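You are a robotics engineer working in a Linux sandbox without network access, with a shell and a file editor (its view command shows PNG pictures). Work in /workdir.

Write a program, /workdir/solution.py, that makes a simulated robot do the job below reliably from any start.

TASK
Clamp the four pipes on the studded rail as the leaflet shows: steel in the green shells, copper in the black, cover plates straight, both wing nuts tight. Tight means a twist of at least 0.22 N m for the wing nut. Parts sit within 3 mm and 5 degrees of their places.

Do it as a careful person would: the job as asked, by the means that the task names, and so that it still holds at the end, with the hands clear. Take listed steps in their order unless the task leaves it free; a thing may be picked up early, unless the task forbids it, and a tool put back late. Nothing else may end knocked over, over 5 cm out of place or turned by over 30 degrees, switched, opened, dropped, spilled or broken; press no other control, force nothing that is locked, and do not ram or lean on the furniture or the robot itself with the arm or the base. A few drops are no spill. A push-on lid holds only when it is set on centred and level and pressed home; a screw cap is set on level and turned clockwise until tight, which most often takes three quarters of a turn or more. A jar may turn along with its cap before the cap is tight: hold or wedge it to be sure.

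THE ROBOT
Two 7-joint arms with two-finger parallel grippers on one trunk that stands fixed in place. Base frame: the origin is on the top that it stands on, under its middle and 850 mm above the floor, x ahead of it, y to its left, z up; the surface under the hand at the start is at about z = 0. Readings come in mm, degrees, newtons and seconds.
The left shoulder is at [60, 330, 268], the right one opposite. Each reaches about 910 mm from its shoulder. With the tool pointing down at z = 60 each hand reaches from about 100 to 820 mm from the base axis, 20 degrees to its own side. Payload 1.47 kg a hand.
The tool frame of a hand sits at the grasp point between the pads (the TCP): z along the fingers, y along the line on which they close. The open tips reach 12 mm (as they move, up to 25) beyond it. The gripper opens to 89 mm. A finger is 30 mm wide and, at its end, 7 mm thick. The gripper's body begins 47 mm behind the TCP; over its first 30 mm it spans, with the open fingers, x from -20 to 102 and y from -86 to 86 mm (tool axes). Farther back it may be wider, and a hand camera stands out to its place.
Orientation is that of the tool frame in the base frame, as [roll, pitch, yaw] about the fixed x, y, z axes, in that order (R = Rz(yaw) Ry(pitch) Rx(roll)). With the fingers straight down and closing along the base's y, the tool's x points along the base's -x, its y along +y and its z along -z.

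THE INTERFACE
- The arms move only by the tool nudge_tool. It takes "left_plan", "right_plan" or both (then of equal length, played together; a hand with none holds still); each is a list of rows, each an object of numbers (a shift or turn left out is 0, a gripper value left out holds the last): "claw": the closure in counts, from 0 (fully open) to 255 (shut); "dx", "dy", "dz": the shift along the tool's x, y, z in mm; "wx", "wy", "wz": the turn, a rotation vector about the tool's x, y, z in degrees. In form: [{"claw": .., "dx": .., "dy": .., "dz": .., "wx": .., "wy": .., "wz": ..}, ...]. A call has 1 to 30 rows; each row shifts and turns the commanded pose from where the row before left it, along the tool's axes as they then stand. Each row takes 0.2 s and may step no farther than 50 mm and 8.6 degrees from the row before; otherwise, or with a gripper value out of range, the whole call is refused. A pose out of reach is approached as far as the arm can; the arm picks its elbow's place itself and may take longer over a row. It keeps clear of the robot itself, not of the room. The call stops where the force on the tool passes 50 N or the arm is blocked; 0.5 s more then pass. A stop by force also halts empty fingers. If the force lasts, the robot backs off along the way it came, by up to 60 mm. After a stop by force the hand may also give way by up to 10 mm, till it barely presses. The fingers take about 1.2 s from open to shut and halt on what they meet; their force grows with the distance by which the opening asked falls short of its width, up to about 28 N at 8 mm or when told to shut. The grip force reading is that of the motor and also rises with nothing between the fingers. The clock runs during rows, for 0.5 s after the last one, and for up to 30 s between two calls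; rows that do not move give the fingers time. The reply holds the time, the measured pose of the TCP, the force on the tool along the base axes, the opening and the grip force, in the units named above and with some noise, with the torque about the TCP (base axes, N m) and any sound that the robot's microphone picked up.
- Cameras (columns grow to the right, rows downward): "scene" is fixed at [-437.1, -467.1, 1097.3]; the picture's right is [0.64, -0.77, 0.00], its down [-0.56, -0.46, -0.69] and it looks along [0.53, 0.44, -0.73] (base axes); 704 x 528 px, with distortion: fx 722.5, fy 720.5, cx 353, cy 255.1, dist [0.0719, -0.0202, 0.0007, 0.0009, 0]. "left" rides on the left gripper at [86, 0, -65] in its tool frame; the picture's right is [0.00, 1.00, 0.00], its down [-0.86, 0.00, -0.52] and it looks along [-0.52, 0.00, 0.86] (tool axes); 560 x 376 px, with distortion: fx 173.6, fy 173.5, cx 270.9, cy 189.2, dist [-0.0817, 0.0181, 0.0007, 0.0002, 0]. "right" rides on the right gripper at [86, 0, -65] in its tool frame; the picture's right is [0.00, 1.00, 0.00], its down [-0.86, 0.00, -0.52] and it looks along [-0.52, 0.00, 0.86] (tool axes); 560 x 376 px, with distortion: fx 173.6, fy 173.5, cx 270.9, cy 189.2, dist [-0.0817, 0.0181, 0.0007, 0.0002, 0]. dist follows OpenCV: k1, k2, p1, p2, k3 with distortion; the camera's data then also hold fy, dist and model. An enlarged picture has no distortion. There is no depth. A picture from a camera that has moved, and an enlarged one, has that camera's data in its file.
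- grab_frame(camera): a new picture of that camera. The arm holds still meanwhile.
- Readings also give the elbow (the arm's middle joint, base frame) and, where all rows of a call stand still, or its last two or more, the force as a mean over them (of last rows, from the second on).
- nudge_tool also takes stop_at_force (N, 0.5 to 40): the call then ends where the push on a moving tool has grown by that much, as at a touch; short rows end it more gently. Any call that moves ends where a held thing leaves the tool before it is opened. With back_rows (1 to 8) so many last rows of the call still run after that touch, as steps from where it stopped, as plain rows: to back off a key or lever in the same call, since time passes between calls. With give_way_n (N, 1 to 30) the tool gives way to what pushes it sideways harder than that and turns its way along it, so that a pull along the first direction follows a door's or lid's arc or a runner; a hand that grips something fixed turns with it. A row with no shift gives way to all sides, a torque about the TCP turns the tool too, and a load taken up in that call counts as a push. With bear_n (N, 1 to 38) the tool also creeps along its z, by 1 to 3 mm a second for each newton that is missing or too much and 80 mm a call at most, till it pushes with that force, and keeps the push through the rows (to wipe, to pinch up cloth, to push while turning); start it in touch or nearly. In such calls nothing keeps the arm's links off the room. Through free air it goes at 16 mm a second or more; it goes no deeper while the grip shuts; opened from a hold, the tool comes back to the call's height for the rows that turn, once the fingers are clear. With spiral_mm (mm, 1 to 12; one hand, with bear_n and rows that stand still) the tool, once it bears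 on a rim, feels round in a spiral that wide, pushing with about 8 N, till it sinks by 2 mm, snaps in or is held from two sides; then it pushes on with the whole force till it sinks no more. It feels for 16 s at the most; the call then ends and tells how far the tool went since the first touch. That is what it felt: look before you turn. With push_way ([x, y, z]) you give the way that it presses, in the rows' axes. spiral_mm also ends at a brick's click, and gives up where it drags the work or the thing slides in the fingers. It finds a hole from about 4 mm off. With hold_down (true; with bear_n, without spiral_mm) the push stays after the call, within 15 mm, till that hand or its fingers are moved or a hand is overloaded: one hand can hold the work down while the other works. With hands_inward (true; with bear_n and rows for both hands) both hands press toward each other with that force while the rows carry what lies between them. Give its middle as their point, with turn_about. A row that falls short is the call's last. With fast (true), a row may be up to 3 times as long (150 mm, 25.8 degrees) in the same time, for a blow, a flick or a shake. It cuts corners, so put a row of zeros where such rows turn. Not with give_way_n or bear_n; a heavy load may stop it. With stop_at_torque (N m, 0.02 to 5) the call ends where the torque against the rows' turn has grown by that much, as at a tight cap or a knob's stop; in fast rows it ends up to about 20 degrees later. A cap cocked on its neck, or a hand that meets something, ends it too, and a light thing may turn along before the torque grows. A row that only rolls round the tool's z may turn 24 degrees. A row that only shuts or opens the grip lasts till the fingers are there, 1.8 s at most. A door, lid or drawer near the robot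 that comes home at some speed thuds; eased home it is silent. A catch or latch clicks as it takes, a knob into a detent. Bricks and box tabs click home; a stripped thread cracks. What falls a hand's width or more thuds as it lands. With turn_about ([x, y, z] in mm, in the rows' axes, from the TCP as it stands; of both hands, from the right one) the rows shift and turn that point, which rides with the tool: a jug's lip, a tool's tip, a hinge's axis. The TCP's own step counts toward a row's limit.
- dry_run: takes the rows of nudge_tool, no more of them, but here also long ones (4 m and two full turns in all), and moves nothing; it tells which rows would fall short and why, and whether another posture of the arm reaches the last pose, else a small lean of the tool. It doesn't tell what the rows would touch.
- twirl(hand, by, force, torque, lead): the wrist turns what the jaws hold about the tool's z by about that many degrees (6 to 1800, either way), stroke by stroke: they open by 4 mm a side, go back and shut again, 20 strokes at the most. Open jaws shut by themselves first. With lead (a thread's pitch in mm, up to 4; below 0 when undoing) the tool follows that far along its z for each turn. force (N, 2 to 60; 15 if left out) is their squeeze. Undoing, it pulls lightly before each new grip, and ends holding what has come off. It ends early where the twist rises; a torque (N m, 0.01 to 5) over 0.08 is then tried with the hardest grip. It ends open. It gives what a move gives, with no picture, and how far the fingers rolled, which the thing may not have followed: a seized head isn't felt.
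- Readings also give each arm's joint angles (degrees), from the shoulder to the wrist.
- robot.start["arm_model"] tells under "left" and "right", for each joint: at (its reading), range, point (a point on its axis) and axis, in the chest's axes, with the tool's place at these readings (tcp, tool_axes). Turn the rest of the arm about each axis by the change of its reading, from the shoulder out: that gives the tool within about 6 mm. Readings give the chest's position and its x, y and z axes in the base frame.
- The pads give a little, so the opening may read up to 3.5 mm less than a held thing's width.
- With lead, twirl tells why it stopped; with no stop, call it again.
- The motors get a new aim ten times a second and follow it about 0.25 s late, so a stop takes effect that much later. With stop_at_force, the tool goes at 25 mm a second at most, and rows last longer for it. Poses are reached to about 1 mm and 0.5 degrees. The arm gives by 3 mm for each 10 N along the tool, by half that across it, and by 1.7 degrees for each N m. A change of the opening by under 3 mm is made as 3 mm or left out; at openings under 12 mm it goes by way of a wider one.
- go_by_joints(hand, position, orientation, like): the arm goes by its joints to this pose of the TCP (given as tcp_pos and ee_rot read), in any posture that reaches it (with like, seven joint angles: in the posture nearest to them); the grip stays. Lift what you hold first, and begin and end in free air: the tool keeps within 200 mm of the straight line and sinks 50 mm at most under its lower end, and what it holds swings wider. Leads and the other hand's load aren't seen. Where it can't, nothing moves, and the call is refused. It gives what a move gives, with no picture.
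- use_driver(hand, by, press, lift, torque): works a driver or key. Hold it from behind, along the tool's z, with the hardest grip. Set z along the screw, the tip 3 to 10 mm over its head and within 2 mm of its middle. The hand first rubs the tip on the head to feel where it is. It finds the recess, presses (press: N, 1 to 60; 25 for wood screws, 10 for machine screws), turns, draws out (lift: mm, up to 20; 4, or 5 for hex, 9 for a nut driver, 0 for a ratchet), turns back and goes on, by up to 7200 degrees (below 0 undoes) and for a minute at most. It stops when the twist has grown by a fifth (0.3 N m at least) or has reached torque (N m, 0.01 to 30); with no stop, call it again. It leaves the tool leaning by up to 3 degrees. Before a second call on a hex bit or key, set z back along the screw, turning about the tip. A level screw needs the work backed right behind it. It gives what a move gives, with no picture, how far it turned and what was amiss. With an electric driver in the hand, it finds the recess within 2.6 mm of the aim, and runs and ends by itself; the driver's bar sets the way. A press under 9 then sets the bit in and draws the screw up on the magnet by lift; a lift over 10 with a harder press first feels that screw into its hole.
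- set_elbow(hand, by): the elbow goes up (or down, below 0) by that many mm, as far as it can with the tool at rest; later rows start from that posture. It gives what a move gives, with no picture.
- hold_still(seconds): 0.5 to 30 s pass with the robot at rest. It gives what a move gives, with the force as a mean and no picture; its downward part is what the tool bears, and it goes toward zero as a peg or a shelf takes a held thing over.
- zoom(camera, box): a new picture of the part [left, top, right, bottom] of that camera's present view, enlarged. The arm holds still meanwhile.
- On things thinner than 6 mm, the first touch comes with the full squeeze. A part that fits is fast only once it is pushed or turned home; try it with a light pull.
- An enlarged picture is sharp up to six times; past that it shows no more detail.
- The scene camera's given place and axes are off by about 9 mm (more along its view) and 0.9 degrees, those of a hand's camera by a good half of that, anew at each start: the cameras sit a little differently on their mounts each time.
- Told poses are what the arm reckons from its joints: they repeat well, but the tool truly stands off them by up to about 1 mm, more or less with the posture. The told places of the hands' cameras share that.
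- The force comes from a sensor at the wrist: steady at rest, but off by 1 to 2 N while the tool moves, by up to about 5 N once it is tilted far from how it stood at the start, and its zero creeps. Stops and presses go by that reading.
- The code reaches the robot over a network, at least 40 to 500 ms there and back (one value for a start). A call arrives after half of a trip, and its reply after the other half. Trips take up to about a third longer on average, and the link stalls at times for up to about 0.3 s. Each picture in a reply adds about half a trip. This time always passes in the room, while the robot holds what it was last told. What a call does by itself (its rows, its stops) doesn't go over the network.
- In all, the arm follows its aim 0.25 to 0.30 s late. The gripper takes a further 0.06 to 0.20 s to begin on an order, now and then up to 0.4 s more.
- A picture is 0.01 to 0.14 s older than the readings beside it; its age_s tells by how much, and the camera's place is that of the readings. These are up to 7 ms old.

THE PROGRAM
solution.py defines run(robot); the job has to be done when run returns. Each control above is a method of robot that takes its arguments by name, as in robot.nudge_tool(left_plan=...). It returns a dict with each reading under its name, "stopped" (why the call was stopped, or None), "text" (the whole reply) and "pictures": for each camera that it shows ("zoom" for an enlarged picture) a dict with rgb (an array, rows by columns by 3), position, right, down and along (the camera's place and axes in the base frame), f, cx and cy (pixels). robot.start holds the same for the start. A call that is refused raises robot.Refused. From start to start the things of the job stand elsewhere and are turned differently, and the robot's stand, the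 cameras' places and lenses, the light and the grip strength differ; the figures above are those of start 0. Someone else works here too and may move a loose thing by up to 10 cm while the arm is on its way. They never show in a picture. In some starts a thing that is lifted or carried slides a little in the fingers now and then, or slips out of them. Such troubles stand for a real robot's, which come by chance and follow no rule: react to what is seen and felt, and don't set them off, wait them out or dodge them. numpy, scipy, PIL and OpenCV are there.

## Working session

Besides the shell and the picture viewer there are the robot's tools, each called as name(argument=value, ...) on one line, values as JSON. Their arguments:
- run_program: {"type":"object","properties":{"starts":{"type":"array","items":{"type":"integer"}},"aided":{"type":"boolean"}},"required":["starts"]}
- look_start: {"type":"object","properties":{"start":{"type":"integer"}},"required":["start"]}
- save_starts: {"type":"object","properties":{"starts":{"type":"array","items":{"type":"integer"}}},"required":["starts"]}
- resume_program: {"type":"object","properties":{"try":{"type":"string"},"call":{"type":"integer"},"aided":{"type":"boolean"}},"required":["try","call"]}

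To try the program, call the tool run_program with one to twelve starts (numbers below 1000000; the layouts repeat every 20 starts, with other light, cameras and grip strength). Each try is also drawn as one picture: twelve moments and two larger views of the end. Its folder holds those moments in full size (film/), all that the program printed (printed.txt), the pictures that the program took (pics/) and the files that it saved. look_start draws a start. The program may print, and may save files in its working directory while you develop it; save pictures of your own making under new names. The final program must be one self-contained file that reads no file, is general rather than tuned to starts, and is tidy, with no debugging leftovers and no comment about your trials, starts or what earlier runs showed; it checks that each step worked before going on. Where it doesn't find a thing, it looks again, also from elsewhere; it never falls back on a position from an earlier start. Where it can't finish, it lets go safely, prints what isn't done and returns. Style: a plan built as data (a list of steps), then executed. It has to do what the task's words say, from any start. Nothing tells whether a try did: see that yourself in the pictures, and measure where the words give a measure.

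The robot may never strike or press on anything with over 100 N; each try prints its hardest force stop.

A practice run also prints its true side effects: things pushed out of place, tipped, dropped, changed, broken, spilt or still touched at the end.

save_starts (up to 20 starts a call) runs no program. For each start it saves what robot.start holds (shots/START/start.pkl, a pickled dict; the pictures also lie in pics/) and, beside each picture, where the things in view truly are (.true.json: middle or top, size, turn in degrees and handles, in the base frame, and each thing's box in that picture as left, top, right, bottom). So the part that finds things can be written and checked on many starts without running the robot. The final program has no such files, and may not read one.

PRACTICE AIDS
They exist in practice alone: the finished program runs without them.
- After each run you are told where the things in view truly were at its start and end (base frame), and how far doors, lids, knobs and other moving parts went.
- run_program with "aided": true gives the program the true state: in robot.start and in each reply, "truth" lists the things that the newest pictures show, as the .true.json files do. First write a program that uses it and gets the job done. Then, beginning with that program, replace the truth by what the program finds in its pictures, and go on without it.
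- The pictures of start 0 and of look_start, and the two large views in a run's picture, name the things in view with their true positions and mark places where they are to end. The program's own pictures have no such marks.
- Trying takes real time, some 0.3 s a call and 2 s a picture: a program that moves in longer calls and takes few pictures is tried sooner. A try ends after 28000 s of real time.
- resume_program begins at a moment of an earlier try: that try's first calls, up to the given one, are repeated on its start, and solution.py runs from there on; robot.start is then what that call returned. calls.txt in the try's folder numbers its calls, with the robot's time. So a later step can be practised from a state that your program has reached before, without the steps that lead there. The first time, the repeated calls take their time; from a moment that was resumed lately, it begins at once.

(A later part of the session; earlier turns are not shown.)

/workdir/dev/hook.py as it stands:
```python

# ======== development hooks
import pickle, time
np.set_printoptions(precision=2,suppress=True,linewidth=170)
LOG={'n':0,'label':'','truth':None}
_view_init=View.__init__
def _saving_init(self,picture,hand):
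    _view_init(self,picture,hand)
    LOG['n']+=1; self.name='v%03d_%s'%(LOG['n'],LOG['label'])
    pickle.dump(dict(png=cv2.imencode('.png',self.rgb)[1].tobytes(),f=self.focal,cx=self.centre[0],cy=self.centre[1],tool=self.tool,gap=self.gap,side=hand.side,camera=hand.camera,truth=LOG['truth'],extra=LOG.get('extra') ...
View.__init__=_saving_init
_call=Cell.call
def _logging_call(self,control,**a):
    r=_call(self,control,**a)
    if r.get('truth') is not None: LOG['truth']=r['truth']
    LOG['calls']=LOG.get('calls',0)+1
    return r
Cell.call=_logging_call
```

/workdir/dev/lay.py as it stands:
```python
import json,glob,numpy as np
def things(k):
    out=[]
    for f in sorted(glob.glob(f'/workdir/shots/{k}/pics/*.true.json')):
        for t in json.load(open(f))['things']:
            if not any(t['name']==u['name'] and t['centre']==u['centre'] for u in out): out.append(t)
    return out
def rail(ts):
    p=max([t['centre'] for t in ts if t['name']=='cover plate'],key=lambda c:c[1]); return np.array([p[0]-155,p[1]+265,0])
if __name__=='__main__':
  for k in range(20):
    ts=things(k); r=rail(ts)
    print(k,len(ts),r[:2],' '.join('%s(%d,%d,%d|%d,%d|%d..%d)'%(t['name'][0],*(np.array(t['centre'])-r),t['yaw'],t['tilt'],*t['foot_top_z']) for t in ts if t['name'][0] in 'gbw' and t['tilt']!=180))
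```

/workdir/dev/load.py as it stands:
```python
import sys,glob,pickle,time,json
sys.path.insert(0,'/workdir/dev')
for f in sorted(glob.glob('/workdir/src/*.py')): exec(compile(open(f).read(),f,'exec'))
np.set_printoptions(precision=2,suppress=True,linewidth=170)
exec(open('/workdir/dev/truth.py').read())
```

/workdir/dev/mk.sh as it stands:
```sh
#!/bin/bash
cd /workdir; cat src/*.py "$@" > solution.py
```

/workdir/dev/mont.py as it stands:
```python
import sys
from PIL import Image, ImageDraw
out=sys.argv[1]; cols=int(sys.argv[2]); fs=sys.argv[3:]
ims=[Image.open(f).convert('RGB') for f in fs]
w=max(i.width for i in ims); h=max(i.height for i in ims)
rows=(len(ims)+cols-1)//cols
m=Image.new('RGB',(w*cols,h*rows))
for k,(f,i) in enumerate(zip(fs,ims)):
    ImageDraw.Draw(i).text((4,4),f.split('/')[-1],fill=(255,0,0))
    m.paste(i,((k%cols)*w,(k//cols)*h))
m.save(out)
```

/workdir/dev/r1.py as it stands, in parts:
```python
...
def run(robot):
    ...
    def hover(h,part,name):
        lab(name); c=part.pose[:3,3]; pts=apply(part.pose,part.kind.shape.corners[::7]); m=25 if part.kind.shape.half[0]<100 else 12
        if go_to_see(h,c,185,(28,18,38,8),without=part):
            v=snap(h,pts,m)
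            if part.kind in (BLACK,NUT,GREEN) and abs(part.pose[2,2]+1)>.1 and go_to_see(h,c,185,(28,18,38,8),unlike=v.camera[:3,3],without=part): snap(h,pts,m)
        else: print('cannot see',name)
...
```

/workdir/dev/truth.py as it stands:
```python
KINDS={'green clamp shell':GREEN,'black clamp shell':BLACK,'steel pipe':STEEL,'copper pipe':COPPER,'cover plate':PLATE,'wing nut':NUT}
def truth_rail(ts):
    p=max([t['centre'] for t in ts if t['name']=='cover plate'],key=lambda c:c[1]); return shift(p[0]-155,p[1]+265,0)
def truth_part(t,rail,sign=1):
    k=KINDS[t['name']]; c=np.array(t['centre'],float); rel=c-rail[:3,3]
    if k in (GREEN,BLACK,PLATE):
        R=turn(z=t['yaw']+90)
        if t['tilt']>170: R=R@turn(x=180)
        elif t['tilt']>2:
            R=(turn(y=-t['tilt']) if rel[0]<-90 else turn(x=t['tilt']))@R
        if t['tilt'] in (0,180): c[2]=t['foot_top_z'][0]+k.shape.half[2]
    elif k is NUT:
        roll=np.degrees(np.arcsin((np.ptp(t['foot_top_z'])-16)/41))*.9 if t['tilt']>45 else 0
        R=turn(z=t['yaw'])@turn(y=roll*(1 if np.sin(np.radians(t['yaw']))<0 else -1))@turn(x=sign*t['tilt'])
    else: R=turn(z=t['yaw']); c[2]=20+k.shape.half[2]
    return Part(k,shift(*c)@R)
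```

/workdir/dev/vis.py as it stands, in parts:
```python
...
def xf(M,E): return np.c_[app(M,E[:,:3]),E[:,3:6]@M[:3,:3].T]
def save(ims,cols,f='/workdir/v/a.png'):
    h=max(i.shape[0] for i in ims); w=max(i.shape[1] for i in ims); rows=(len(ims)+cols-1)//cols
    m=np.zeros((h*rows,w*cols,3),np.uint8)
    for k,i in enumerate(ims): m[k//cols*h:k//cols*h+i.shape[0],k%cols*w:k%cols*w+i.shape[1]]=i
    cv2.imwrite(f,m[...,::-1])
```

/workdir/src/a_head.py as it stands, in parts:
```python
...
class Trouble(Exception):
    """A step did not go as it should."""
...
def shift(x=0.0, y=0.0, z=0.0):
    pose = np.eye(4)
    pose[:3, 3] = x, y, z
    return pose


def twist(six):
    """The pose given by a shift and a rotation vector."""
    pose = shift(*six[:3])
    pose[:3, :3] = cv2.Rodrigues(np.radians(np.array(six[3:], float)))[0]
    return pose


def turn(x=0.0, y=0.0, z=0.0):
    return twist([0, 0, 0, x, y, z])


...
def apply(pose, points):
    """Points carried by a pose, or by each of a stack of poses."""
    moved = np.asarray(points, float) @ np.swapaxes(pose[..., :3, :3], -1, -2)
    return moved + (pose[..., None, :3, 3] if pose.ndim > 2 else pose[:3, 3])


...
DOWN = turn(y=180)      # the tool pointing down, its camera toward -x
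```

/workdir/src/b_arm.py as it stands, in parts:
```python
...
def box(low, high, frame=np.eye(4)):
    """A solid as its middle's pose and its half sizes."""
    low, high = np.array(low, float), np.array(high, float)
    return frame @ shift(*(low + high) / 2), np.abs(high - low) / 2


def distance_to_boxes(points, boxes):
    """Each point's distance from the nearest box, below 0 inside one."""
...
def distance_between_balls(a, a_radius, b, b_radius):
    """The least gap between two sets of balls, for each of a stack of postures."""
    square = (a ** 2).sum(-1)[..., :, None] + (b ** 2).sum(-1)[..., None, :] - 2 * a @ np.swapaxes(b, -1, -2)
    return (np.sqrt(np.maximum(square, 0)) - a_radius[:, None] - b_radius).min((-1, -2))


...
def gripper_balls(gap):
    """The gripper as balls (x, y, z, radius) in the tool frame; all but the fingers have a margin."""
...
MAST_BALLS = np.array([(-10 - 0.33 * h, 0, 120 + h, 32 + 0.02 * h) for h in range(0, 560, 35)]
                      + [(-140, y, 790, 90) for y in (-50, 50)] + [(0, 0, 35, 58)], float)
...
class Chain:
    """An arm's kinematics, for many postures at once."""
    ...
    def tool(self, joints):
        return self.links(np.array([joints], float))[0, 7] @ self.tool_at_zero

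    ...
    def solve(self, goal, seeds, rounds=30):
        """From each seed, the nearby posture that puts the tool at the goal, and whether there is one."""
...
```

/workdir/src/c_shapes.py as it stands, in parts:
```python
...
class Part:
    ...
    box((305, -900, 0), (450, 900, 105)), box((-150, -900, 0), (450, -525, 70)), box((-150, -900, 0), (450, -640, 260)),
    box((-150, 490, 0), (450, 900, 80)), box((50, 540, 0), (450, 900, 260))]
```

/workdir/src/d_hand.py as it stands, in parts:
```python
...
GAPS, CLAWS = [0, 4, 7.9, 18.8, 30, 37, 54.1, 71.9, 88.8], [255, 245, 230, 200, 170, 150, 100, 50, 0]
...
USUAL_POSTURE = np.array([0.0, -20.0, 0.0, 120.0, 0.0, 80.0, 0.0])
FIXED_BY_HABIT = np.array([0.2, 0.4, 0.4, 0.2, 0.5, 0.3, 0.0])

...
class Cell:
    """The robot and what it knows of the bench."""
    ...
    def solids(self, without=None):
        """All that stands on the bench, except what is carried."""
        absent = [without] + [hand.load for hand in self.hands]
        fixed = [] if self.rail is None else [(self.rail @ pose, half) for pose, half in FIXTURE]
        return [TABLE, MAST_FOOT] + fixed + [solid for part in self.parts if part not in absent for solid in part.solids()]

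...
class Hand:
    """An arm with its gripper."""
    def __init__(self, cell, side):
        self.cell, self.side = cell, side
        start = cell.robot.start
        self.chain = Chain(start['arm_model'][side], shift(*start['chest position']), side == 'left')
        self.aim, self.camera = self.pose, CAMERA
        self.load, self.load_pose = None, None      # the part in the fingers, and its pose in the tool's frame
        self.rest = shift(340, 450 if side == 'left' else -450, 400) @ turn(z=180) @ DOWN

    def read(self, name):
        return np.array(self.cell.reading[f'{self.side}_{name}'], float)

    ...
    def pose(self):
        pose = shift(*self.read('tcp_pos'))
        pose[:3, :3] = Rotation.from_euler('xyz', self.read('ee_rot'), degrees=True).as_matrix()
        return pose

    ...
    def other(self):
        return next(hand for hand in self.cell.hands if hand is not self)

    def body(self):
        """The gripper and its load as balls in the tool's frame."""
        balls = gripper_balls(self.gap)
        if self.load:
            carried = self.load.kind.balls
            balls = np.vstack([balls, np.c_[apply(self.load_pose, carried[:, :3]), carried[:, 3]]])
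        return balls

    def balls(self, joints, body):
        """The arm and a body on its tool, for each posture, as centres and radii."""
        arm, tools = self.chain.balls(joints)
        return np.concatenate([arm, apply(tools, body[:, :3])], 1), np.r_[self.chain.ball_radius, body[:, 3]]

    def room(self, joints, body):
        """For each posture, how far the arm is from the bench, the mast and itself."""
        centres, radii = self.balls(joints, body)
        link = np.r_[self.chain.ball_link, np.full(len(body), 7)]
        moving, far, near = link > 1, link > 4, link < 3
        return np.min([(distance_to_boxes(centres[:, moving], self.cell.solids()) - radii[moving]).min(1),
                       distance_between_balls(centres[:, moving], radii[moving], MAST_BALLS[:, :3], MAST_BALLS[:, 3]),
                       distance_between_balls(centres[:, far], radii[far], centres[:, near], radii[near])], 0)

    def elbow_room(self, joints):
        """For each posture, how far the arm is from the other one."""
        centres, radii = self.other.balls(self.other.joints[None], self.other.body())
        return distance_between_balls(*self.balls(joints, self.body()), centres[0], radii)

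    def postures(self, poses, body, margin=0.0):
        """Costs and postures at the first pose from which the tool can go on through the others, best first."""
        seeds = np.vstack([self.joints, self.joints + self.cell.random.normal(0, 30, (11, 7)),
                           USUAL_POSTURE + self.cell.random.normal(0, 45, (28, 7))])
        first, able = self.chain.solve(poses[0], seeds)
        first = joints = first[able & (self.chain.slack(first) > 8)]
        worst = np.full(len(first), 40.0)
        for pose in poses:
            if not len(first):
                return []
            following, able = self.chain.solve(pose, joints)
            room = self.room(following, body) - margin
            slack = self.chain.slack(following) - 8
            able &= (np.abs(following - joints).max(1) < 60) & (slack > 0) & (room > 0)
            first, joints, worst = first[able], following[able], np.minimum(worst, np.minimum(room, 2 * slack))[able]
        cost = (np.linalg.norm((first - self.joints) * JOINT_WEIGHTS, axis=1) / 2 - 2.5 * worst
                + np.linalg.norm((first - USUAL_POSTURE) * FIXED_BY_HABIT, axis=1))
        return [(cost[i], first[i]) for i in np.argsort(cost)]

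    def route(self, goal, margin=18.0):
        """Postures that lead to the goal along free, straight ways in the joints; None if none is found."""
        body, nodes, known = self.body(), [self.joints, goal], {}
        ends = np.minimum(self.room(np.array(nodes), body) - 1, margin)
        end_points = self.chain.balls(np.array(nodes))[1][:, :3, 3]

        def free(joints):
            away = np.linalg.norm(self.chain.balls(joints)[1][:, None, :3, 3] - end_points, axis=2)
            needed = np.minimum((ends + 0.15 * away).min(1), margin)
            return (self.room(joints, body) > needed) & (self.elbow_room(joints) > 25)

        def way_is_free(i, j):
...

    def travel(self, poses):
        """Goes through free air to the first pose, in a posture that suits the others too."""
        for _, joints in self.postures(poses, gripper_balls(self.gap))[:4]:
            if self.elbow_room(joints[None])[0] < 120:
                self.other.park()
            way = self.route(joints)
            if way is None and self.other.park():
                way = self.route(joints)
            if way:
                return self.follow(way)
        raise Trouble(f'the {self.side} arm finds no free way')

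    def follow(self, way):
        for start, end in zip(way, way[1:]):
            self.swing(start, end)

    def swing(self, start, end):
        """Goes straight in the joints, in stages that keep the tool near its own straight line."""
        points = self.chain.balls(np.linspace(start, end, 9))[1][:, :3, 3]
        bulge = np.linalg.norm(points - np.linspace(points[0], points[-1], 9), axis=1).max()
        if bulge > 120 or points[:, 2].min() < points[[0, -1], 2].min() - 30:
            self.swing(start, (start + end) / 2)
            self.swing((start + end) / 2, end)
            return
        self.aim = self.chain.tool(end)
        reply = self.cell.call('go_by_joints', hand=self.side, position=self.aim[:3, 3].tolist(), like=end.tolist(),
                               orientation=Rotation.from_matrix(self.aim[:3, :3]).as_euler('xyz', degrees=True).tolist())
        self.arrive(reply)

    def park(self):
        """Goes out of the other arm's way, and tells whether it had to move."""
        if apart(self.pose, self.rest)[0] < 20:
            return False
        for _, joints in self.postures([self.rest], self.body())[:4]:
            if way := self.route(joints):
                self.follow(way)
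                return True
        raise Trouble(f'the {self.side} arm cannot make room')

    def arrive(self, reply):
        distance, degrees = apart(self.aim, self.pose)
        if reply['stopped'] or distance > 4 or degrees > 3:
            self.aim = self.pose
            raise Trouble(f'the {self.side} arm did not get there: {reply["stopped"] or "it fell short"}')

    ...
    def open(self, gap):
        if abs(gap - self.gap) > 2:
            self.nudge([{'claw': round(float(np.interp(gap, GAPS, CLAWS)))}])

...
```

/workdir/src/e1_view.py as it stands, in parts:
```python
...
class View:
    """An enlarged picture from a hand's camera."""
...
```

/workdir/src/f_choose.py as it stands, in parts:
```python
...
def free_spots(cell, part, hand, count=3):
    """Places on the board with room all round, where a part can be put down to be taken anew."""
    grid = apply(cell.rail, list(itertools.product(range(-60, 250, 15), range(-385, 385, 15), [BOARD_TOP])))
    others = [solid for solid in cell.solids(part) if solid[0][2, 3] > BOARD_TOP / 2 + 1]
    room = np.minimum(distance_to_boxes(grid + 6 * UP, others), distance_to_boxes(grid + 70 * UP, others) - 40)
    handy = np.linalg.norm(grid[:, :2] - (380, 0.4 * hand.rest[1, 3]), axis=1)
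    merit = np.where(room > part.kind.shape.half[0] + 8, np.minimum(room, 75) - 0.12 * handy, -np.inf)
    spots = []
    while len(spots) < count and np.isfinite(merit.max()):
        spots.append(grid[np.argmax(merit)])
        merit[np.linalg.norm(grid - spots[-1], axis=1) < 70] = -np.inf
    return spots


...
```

```bash
cd /workdir; cat >> dev/load.py <<'E'
class FakeHand:
    def __init__(s,side,camera): s.side,s.camera,s.load=side,camera,None
def loadview(f,hands=None):
    d=pickle.load(open(f,'rb')); hands={} if hands is None else hands
    h=hands.setdefault(d['side'],FakeHand(d['side'],d['camera']))
    h.pose,h.gap=d['tool'],d['gap']
    if d.get('load'): h.load,h.load_pose=Part(next(k for k in KINDS.values() if k.name==d['load'][0]),np.eye(4)),d['load'][1]
    else: h.load=None
    v=View(dict(rgb=cv2.imdecode(np.frombuffer(d['png'],np.uint8),1),f=d['f'],cx=d['cx'],cy=d['cy']),h); v.d=d; v.name=f.split('/')[-1][:-4]; v.file=f
    return v
def montage(ims,cols,scale=1,f='/workdir/v/a.png',names=None):
    ims=[cv2.resize(np.ascontiguousarray(i),None,fx=scale,fy=scale,interpolation=cv2.INTER_AREA) for i in ims]
    h=max(i.shape[0] for i in ims); w=max(i.shape[1] for i in ims); rows=(len(ims)+cols-1)//cols
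    m=np.zeros((h*rows,w*cols,3),np.uint8)
    for k,i in enumerate(ims):
        if i.ndim==2: i=np.dstack([i]*3)
        i=np.ascontiguousarray(i.astype(np.uint8))
        if names: cv2.putText(i,names[k],(3,11),0,.4,(255,0,0),1)
        m[k//cols*h:k//cols*h+i.shape[0],k%cols*w:k%cols*w+i.shape[1]]=i
    cv2.imwrite(f,m[...,::-1])
E
cat > dev/show.py <<'E'
exec(open('/workdir/dev/load.py').read())
vs=[loadview(f) for f in sys.argv[3:]]
montage([v.rgb for v in vs],int(sys.argv[1]),float(sys.argv[2]),names=[v.file.split('/')[-2][4:]+' '+v.name for v in vs])
E
python3 dev/show.py 5 0.55 runs/007_start13/v*.pkl
```

```text
(no output)
```

View /workdir/v/a.png

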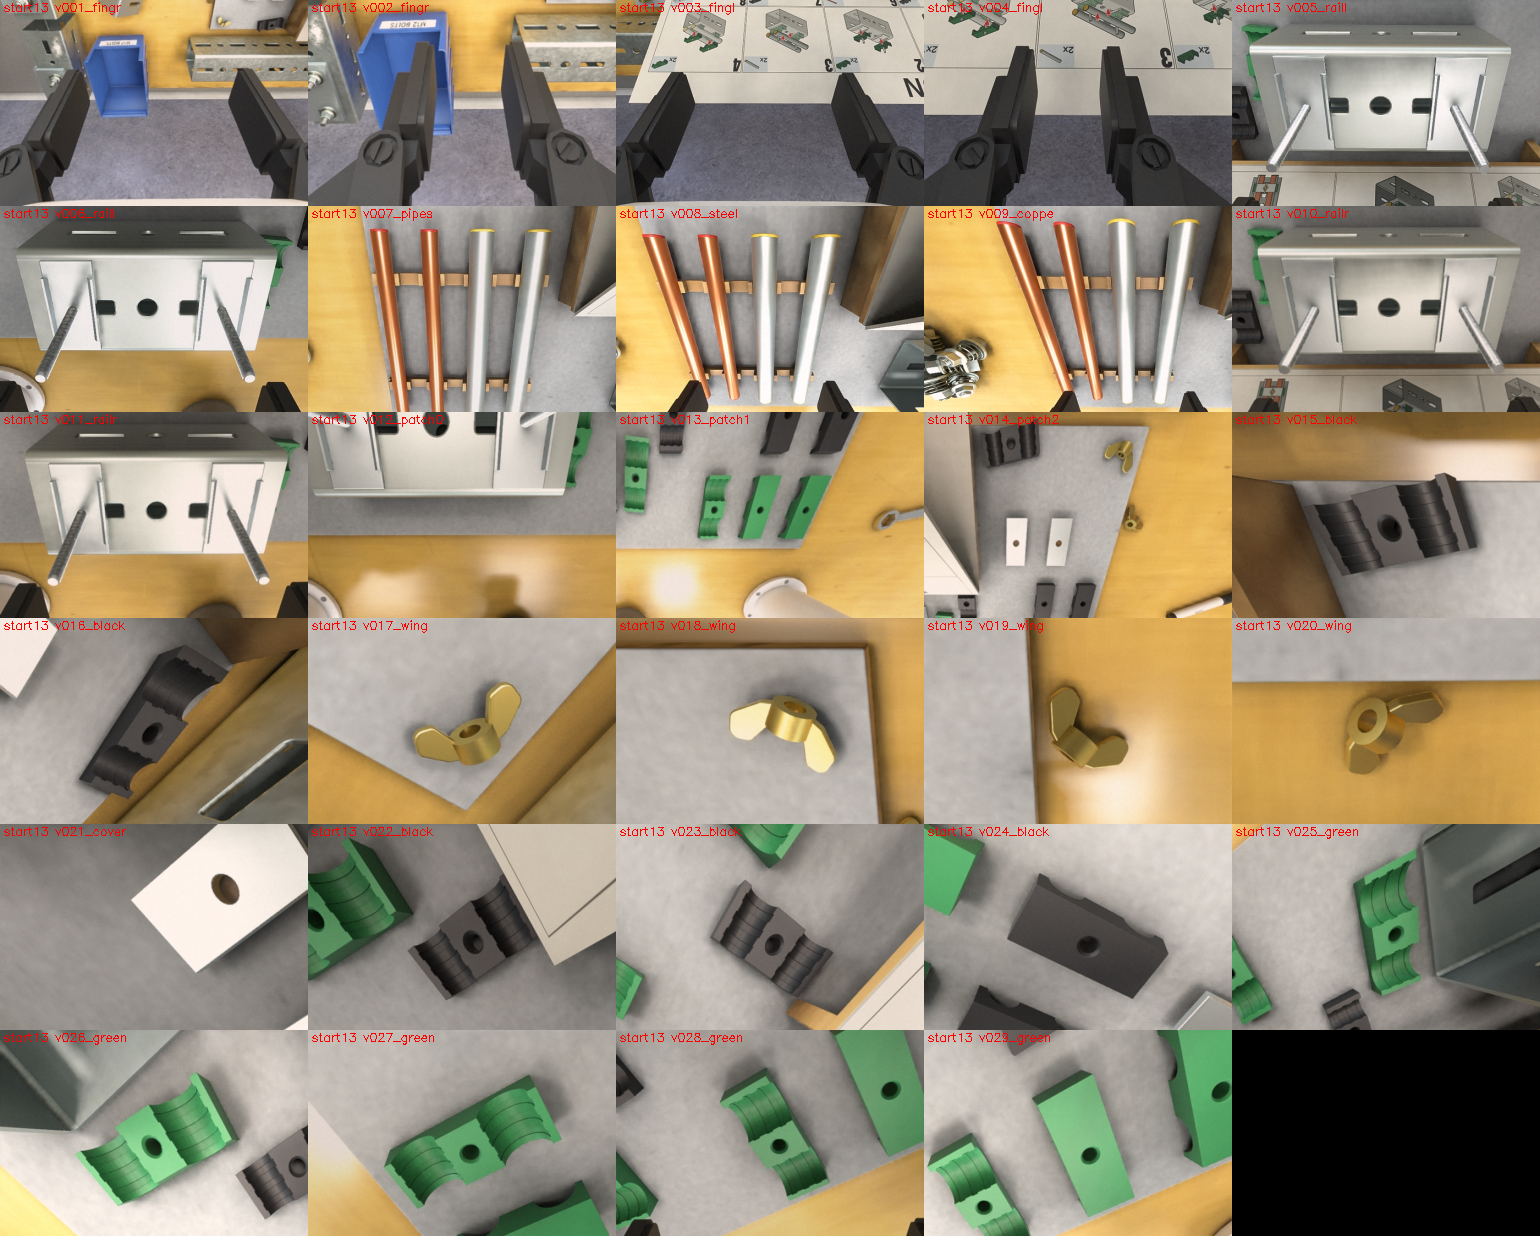

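```bash
cd /workdir; cat > dev/fake.py <<'E'
import lay
class Fake:
    class Refused(Exception): pass
    def __init__(s,k):
        s.start=pickle.load(open(f'/workdir/shots/{k}/start.pkl','rb')); s.start['truth']=lay.things(k); s.r={k:v for k,v in s.start.items() if k not in('pictures','truth')}
        s.ch={h:Chain(s.start['arm_model'][h],shift(*s.start['chest position']),h=='left') for h in('left','right')}; s.n=0; s.verbose=False
    def set(s,h,q):
        T=s.ch[h].tool(q); s.r=dict(s.r); s.r[h+'_joint angles']=list(q); s.r[h+'_tcp_pos']=list(T[:3,3]); s.r[h+'_ee_rot']=list(Rotation.from_matrix(T[:3,:3]).as_euler('xyz',degrees=True)); s.r['stopped']=None
        return s.r
    def go_by_joints(s,hand,position,orientation,like):
        s.r['time_s']+=1+np.abs(np.array(like)-s.r[hand+'_joint angles']).max()/45
        if s.verbose: print('   go',hand,np.round(position),np.round(like))
        return s.set(hand,like)
    def nudge_tool(s,left_plan=None,right_plan=None,**o):
        h='left' if left_plan else 'right'; q=np.array(s.r[h+'_joint angles']); T=s.ch[h].tool(q)
        for r in left_plan or right_plan:
            T=T@twist([r.get(k,0) for k in('dx','dy','dz','wx','wy','wz')]); q=s.ch[h].solve(T,[q])[0][0]
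            if 'claw' in r: s.r[h+'_finger_gap']=float(np.interp(r['claw'],CLAWS[::-1],GAPS[::-1]))
        return s.set(h,q)
    def zoom(s,camera,box): return dict(pictures=dict(zoom=dict(rgb=np.zeros((375,560,3),np.uint8),f=500,cx=280,cy=187)))
E
cat > /tmp/t.py <<'E'
exec(open('/workdir/dev/load.py').read()); exec(open('/workdir/dev/fake.py').read())
LOG={'calls':0,'n':0}
exec(open('/workdir/dev/r1.py').read())
_r=Hand.route
def route(self,goal):
    t=time.time(); w=_r(self,goal)
    if w is None: print('FAIL',np.round(self.joints),np.round(goal),np.round(self.pose[:3,3]),np.round(self.chain.tool(goal)[:3,3]),self.room(np.array([self.joints,goal]),self.body()),self.elbow_room(np.array([self.joints,goal])),time.time()-t)
    return w
Hand.route=route
for k in sys.argv[1:]:
    f=Fake(int(k)); run(f)
E
python3 /tmp/t.py 0 16; python3 dev/show.py 5 0.55 runs/007_start0/v*.pkl
```

```text
FAIL [  59.  -25.  -22.  121.   -9.   83. -139.] [  73.   26.    2.   78.   -1.   76. -105.] [ 365. -141.  339.] [225. 250. 255.] [97.55 48.51] [369.1    3.68] 0.7347760200500488
FAIL [  59.  -25.  -22.  121.   -9.   83. -139.] [  71.   26.    5.   78.   -2.   76. -105.] [ 365. -141.  339.] [225. 250. 255.] [97.55 48.51] [369.1    3.68] 0.6990728378295898
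FAIL [  59.  -25.  -22.  121.   -9.   83. -139.] [  73.   26.    1.   78.   -0.   76. -106.] [ 365. -141.  339.] [225. 250. 255.] [97.55 48.51] [369.1    3.68] 0.5179910659790039
FAIL [  59.  -25.  -22.  121.   -9.   83. -139.] [  70.   26.    5.   78.   -2.   76. -104.] [ 365. -141.  339.] [225. 250. 255.] [97.55 48.51] [369.1    3.68] 0.606802225112915
TROUBLE railr the right arm finds no free way
FAIL [ 61.   6.  19. 130.  -3.  44. -98.] [ 67.  16.  18. 117.  -7.  48. -62.] [143. 114. 114.] [117. 175. 114.] [26.41 28.81] [ 45.67 -19.85] 0.7812755107879639
FAIL [ 61.   6.  19. 130.  -3.  44. -98.] [ 67.  16.  17. 117.  -6.  48. -62.] [143. 114. 114.] [117. 175. 114.] [26.41 28.81] [ 45.67 -19.85] 0.994257926940918
FAIL [ 61.   6.  19. 130.  -3.  44. -98.] [ 72.  16.  13. 117.  -5.  47. -63.] [143. 114. 114.] [117. 175. 114.] [26.41 28.81] [ 45.67 -19.85] 0.24821019172668457
FAIL [ 61.   6.  19. 130.  -3.  44. -98.] [ 73.  16.  11. 117.  -4.  47. -63.] [143. 114. 114.] [117. 175. 114.] [26.41 28.81] [ 45.67 -19.85] 0.8761441707611084
TROUBLE black the right arm finds no free way
time 60.94469488170046 wall 7.500670909881592 0 0
FAIL [ 61.   9.   6. 101.  -1.  70.  68.] [ 66.  -2.  16. 113.   1.  69.  81.] [265. 150. 255.] [124. 130. 266.] [ 49.61 108.34] [120.08  10.53] 0.6330277919769287
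FAIL [ 61.   9.   6. 101.  -1.  70.  68.] [ 69.  -2.  13. 113.   1.  69.  82.] [265. 150. 255.] [124. 130. 266.] [ 49.61 108.34] [120.08  10.53] 0.8273334503173828
FAIL [ 61.   9.   6. 101.  -1.  70.  68.] [ 69.  -2.  13. 113.   1.  69.  82.] [265. 150. 255.] [124. 130. 266.] [ 49.61 108.34] [120.08  10.53] 1.0791313648223877
FAIL [ 61.   9.   6. 101.  -1.  70.  68.] [ 61.  -2.  20. 113.   1.  69.  81.] [265. 150. 255.] [124. 130. 266.] [ 49.61 108.34] [120.08  10.53] 0.7127418518066406
TROUBLE patch0 the right arm finds no free way
cannot see black
time 63.03449042470524 wall 4.833582878112793 0 0
```

View /workdir/v/a.png

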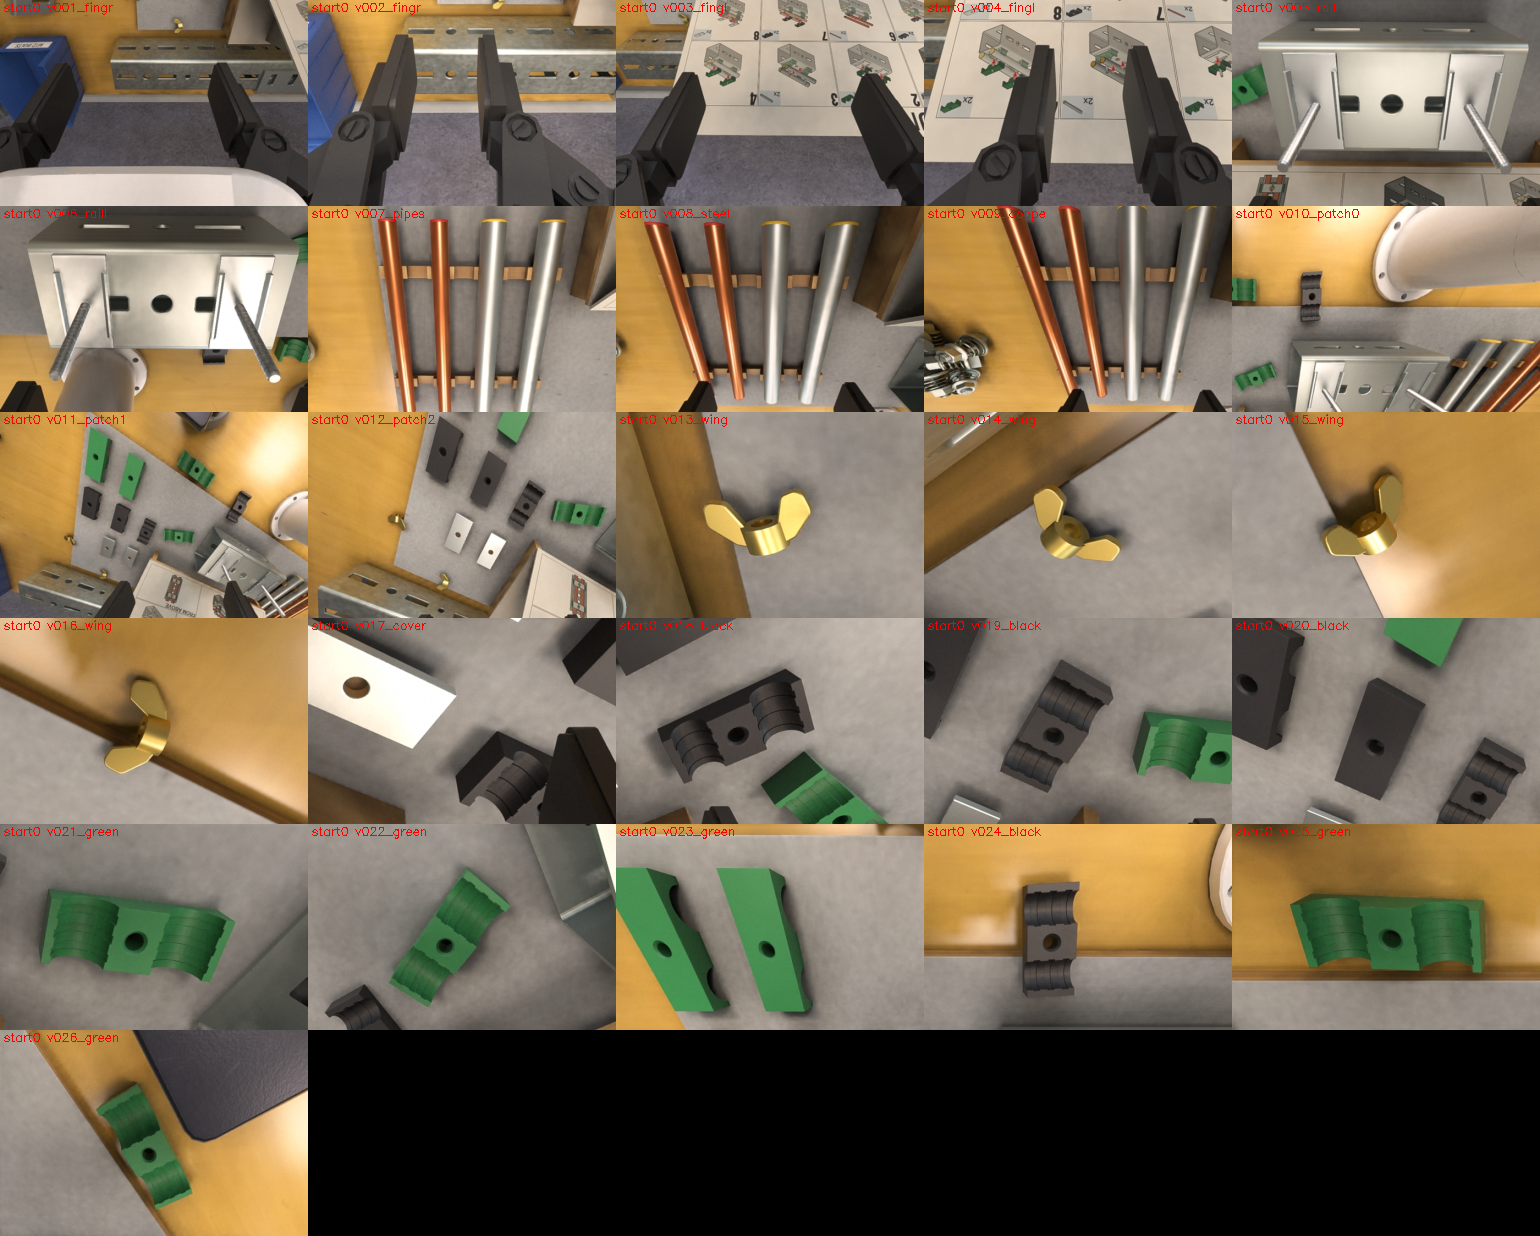

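```bash
cd /workdir; cat > /tmp/t.py <<'E'
exec(open('/workdir/dev/load.py').read()); exec(open('/workdir/dev/fake.py').read())
f=Fake(0); cell=Cell(f); R,L=cell.hands
Q=np.array([[73,26,2,78,-1,76,-105],[67,16,18,117,-7,48,-62],[66,-2,16,113,1,69,81],[59,-25,-22,121,-9,83,-139]],float)
print(R.chain.limits.T)
for j1 in(0,-30,-50,-70):
  for j2,j4,j6 in((-20,110,90),(0,90,90),(10,70,100)):
    q=np.array([j1,j2,0,j4,0,j6,0.]); cell.reading=f.set('left',q); print(q,np.round(L.pose[:3,3]),np.round(L.pose[:3,2],1),R.elbow_room(Q),L.room(q[None],L.body()))
E
python3 /tmp/t.py; python3 dev/mont.py v/a.png 2 shots/12/pics/000_scene.png shots/7/pics/000_scene.png shots/16/pics/000_scene.png shots/6/pics/000_scene.png
```

```text
[[-175. -116. -175.   -3. -175.  -95. -175.]
 [ 175.  118.  175.  181.  175.  178.  175.]]
[  0. -20.   0. 110.   0.  90.   0.] [428. 330. 392.] [-0. -0. -1.] [ 20.82 -12.46  18.21 307.07] [176.47]
[ 0.  0.  0. 90.  0. 90.  0.] [531. 330. 392.] [-0. -0. -1.] [  8.19 -12.46   4.29 338.91] [181.23]
[  0.  10.   0.  70.   0. 100.   0.] [562. 330. 436.] [-0. -0. -1.] [ -2.01 -14.84  -4.71 362.24] [181.23]
[-30. -20.   0. 110.   0.  90.   0.] [378. 514. 392.] [-0. -0. -1.] [-20.92 -20.49 -18.13 356.95] [202.95]
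[-30.   0.   0.  90.   0.  90.   0.] [468. 566. 392.] [-0. -0. -1.] [-39.52 -18.95 -16.99 352.73] [212.17]
[-30.  10.   0.  70.   0. 100.   0.] [495. 581. 436.] [-0. -0. -1.] [-47.54 -18.95 -13.84 351.36] [212.17]
[-50. -20.   0. 110.   0.  90.   0.] [296. 612. 392.] [ 0. -0. -1.] [-48.63  -9.07 -14.26 350.15] [203.73]
[-50.   0.   0.  90.   0.  90.   0.] [363. 691. 392.] [ 0. -0. -1.] [-46.09   2.13   2.85 354.55] [218.]
[-50.  10.   0.  70.   0. 100.   0.] [383. 715. 436.] [-0. -0. -1.] [-38.88   2.13  11.79 357.55] [218.]
[-70. -20.   0. 110.   0.  90.   0.] [186. 675. 392.] [ 0. -0. -1.] [-37.2    8.03  13.41 357.54] [203.73]
[-70.   0.   0.  90.   0.  90.   0.] [221. 773. 392.] [ 0. -0. -1.] [-18.61  30.03  34.16 369.62] [218.]
[-70.  10.   0.  70.   0. 100.   0.] [232. 802. 436.] [ 0. -0. -1.] [ -8.33  30.03  42.71 376.37] [218.]
```

View /workdir/v/a.png

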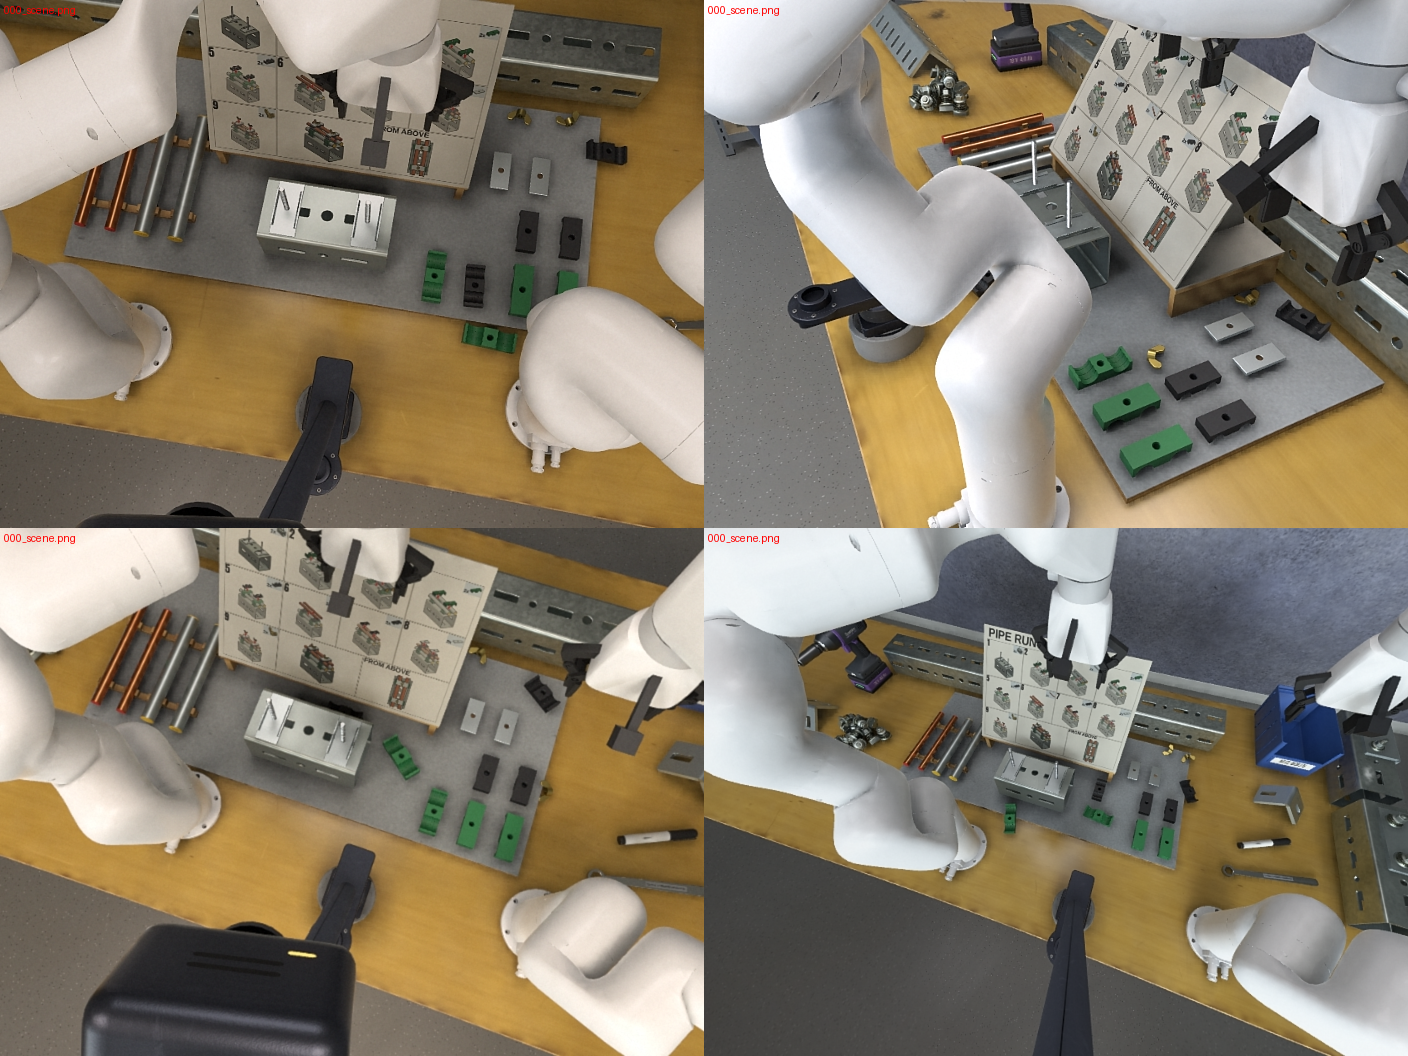

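```bash
cd /workdir; cat > /tmp/t.py <<'E'
exec(open('/workdir/dev/load.py').read()); exec(open('/workdir/dev/fake.py').read())
f=Fake(0); cell=Cell(f); R,L=cell.hands
Q=np.array([[73,26,2,78,-1,76,-105],[67,16,18,117,-7,48,-62],[66,-2,16,113,1,69,81],[59,-25,-22,121,-9,83,-139]],float)
for j1 in(60,80,100,120):
  for j2,j3 in((-20,-60),(-20,-90),(-35,-70),(-35,-90),(-10,-110)):
    q=np.array([j1,j2,j3,105,0,90,0.]); T=L.chain.tool(q); G=shift(*T[:3,3])@turn(z=np.degrees(np.arctan2(-T[1,0],-T[0,0])))@DOWN
    q=L.chain.solve(G,[q])[0][0]
    cell.reading=f.set('left',q); print(np.round(q),np.round(L.pose[:3,3]),R.elbow_room(Q),L.room(q[None],L.body()))
E
python3 /tmp/t.py
```

```text
[ 53. -22. -45. 110. -15.  86.   9.] [463. 347. 359.] [ 44.48  37.96  77.45 326.82] [195.23]
[ 35. -25. -55. 120. -21.  76.  12.] [414. 543. 288.] [ 44.48  20.91  65.05 429.8 ] [179.35]
[ 49. -26. -50. 108. -19.  89.   8.] [448. 434. 366.] [ 44.48  33.26  76.54 411.34] [190.45]
[ 36. -26. -57. 120. -22.  76.   9.] [412. 547. 285.] [ 44.48  21.64  66.54 431.25] [179.93]
[  62.   25. -122.  123.   22.   73.  -22.] [325. 648. 264.] [  4.12   4.88  16.85 350.79] [182.71]
[ 73. -22. -45. 110. -15.  86.   9.] [445. 208. 359.] [ 32.84  44.32  77.45 187.57] [203.85]
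[ 55. -25. -55. 120. -21.  76.  12.] [465. 409. 288.] [ 44.48  39.05  77.45 392.01] [188.21]
[ 69. -26. -50. 108. -19.  89.   8.] [460. 295. 366.] [ 44.48  44.32  77.45 275.41] [206.01]
[ 56. -26. -57. 120. -22.  76.   9.] [465. 414. 285.] [ 44.48  40.15  77.45 395.56] [187.77]
[  82.   25. -122.  123.   22.   73.  -22.] [417. 538. 264.] [  0.69   5.75  16.96 359.91] [182.71]
[ 93. -22. -45. 110. -15.  86.   9.] [380.  84. 359.] [ 2.57 44.32 77.45 78.51] [203.85]
[ 75. -25. -55. 120. -21.  76.  12.] [468. 265. 288.] [ 44.48  44.32  77.45 251.45] [188.21]
[ 89. -26. -50. 108. -19.  89.   8.] [424. 161. 366.] [ 27.31  44.32  77.45 143.72] [206.01]
[ 76. -26. -57. 120. -22.  76.   9.] [469. 270. 285.] [ 44.48  44.32  77.45 256.77] [187.77]
[ 102.   25. -122.  123.   22.   73.  -22.] [467. 403. 264.] [-37.96  20.1   26.63 352.67] [182.71]
[113. -22. -45. 110. -15.  86.   9.] [276. -11. 359.] [ 5.97 44.32 16.86  9.96] [203.85]
[ 95. -25. -55. 120. -21.  76.  12.] [421. 130. 288.] [ -9.22  44.32  77.45 118.83] [188.21]
[109. -26. -50. 108. -19.  89.   8.] [344.  46. 366.] [ 3.73 44.32 73.81 29.28] [206.01]
[ 96. -26. -57. 120. -22.  76.   9.] [424. 134. 285.] [ -5.62  44.32  77.45 126.04] [187.77]
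[ 122.   25. -122.  123.   22.   73.  -22.] [467. 260. 264.] [-35.71  42.33  23.57 251.07] [182.71]
```

```bash
cd /workdir; cat > /tmp/edit.py <<'E'
s=open('/workdir/src/d_hand.py').read()
old=s[s.index("    def room(self"):s.index("    def postures(self")]
new='''    def room(self, joints, body, other_joints=PARKED):
        """For each posture, how far the arm is from the bench, the mast, the other arm and itself."""
        centres, radii = self.balls(joints, body)
        its_centres, its_radii = self.other.balls(other_joints[None], self.other.body())
        link = np.r_[self.chain.ball_link, np.full(len(body), 7)]
        moving, far, near = link > 1, link > 4, link < 3
        return np.min([(distance_to_boxes(centres[:, moving], self.cell.solids()) - radii[moving]).min(1),
                       distance_between_balls(centres, radii, its_centres[0], its_radii + 12),
                       distance_between_balls(centres[:, moving], radii[moving], MAST_BALLS[:, :3], MAST_BALLS[:, 3]),
                       distance_between_balls(centres[:, far], radii[far], centres[:, near], radii[near])], 0)

'''
s=s.replace(old,new)
s=s.replace('''            needed = np.minimum((ends + 0.15 * away).min(1), margin)
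            return (self.room(joints, body) > needed) & (self.elbow_room(joints) > 25)''','''            return self.room(joints, body, self.other.joints) > np.minimum((ends + 0.15 * away).min(1), margin)''')
s=s.replace("ends = np.minimum(self.room(np.array(nodes), body) - 1, margin)","ends = np.minimum(self.room(np.array(nodes), body, self.other.joints) - 1, margin)")
old=s[s.index("    def travel(self"):s.index("    def swing(self")]
new='''    def travel(self, poses):
        """Goes through free air to the first pose, in a posture that suits the others too."""
        self.other.park()
        self.go_to([joints for _, joints in self.postures(poses, gripper_balls(self.gap))[:4]])

    def park(self):
        if np.abs(self.joints - PARKED).max() > 10:
            self.go_to([PARKED])

    def go_to(self, postures):
        """Takes up the first of these postures to which there is a free way."""
        way = next(filter(None, map(self.route, postures)), None)
        if way is None:
            raise Trouble(f'the {self.side} arm finds no free way')
        for start, end in zip(way, way[1:]):
            self.swing(start, end)

'''
s=s.replace(old,new)
old=s[s.index("    def park(self):\n        \"\"\"Goes out"):s.index("    def arrive(self")]
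s=s.replace(old,'')
s=s.replace("        self.rest = shift(340, 450 if side == 'left' else -450, 400) @ turn(z=180) @ DOWN\n","")
s=s.replace("FIXED_BY_HABIT =","PARKED = np.array([56.0, -36.0, -50.0, 98.0, -27.0, 105.0, 0.0])\nFIXED_BY_HABIT =")
open('/workdir/src/d_hand.py','w').write(s)
s=open('/workdir/src/f_choose.py').read()
s=s.replace("(380, 0.4 * hand.rest[1, 3])","(380, 0.55 * hand.chain.points[0, 1])")
open('/workdir/src/f_choose.py','w').write(s)
s=open('/workdir/src/c_shapes.py').read()
s=s.replace("box((50, 540, 0), (450, 900, 260))]","box((50, 540, 0), (450, 900, 260)), box((450, -1500, 0), (600, 1500, 1500))]")
open('/workdir/src/c_shapes.py','w').write(s)
s=open('/workdir/dev/r1.py').read()
s=s.replace("apply(part.pose,part.kind.shape.corners[::7])","apply(part.pose,part.kind.shape.corners)")
open('/workdir/dev/r1.py','w').write(s)
E
python3 /tmp/edit.py; cat > /tmp/t.py <<'E'
exec(open('/workdir/dev/load.py').read()); exec(open('/workdir/dev/fake.py').read())
LOG={'calls':0,'n':0}
exec(open('/workdir/dev/r1.py').read())
c=Cell(Fake(0)); print([h.chain.tool(PARKED) for h in c.hands])
for k in sys.argv[1:]:
    f=Fake(int(k)); run(f)
E
python3 /tmp/t.py 0 2 4 6 12 16 19
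```

```text
[array([[   1.  ,    0.08,    0.  ,  403.01],
       [   0.08,   -1.  ,    0.01, -476.6 ],
       [   0.  ,   -0.01,   -1.  ,  434.19],
       [   0.  ,    0.  ,    0.  ,    1.  ]]), array([[  1.  ,  -0.08,   0.  , 402.99],
       [ -0.08,  -1.  ,  -0.01, 476.59],
       [  0.  ,   0.01,  -1.  , 434.04],
       [  0.  ,   0.  ,   0.  ,   1.  ]])]
time 61.82567305970477 wall 1.9630184173583984 0 0
time 61.107102418227 wall 1.868173599243164 0 0
time 61.35019464760726 wall 1.7010338306427002 0 0
time 63.89296645200949 wall 1.6728765964508057 0 0
time 69.17060734251916 wall 2.415677547454834 0 0
cannot see black
time 71.10007277157312 wall 1.691985845565796 0 0
time 83.90640615370155 wall 1.9642460346221924 0 0
```

```bash
cd /workdir; dev/mk.sh dev/hook.py dev/truth.py dev/r1.py
```

```text
(no output)
```

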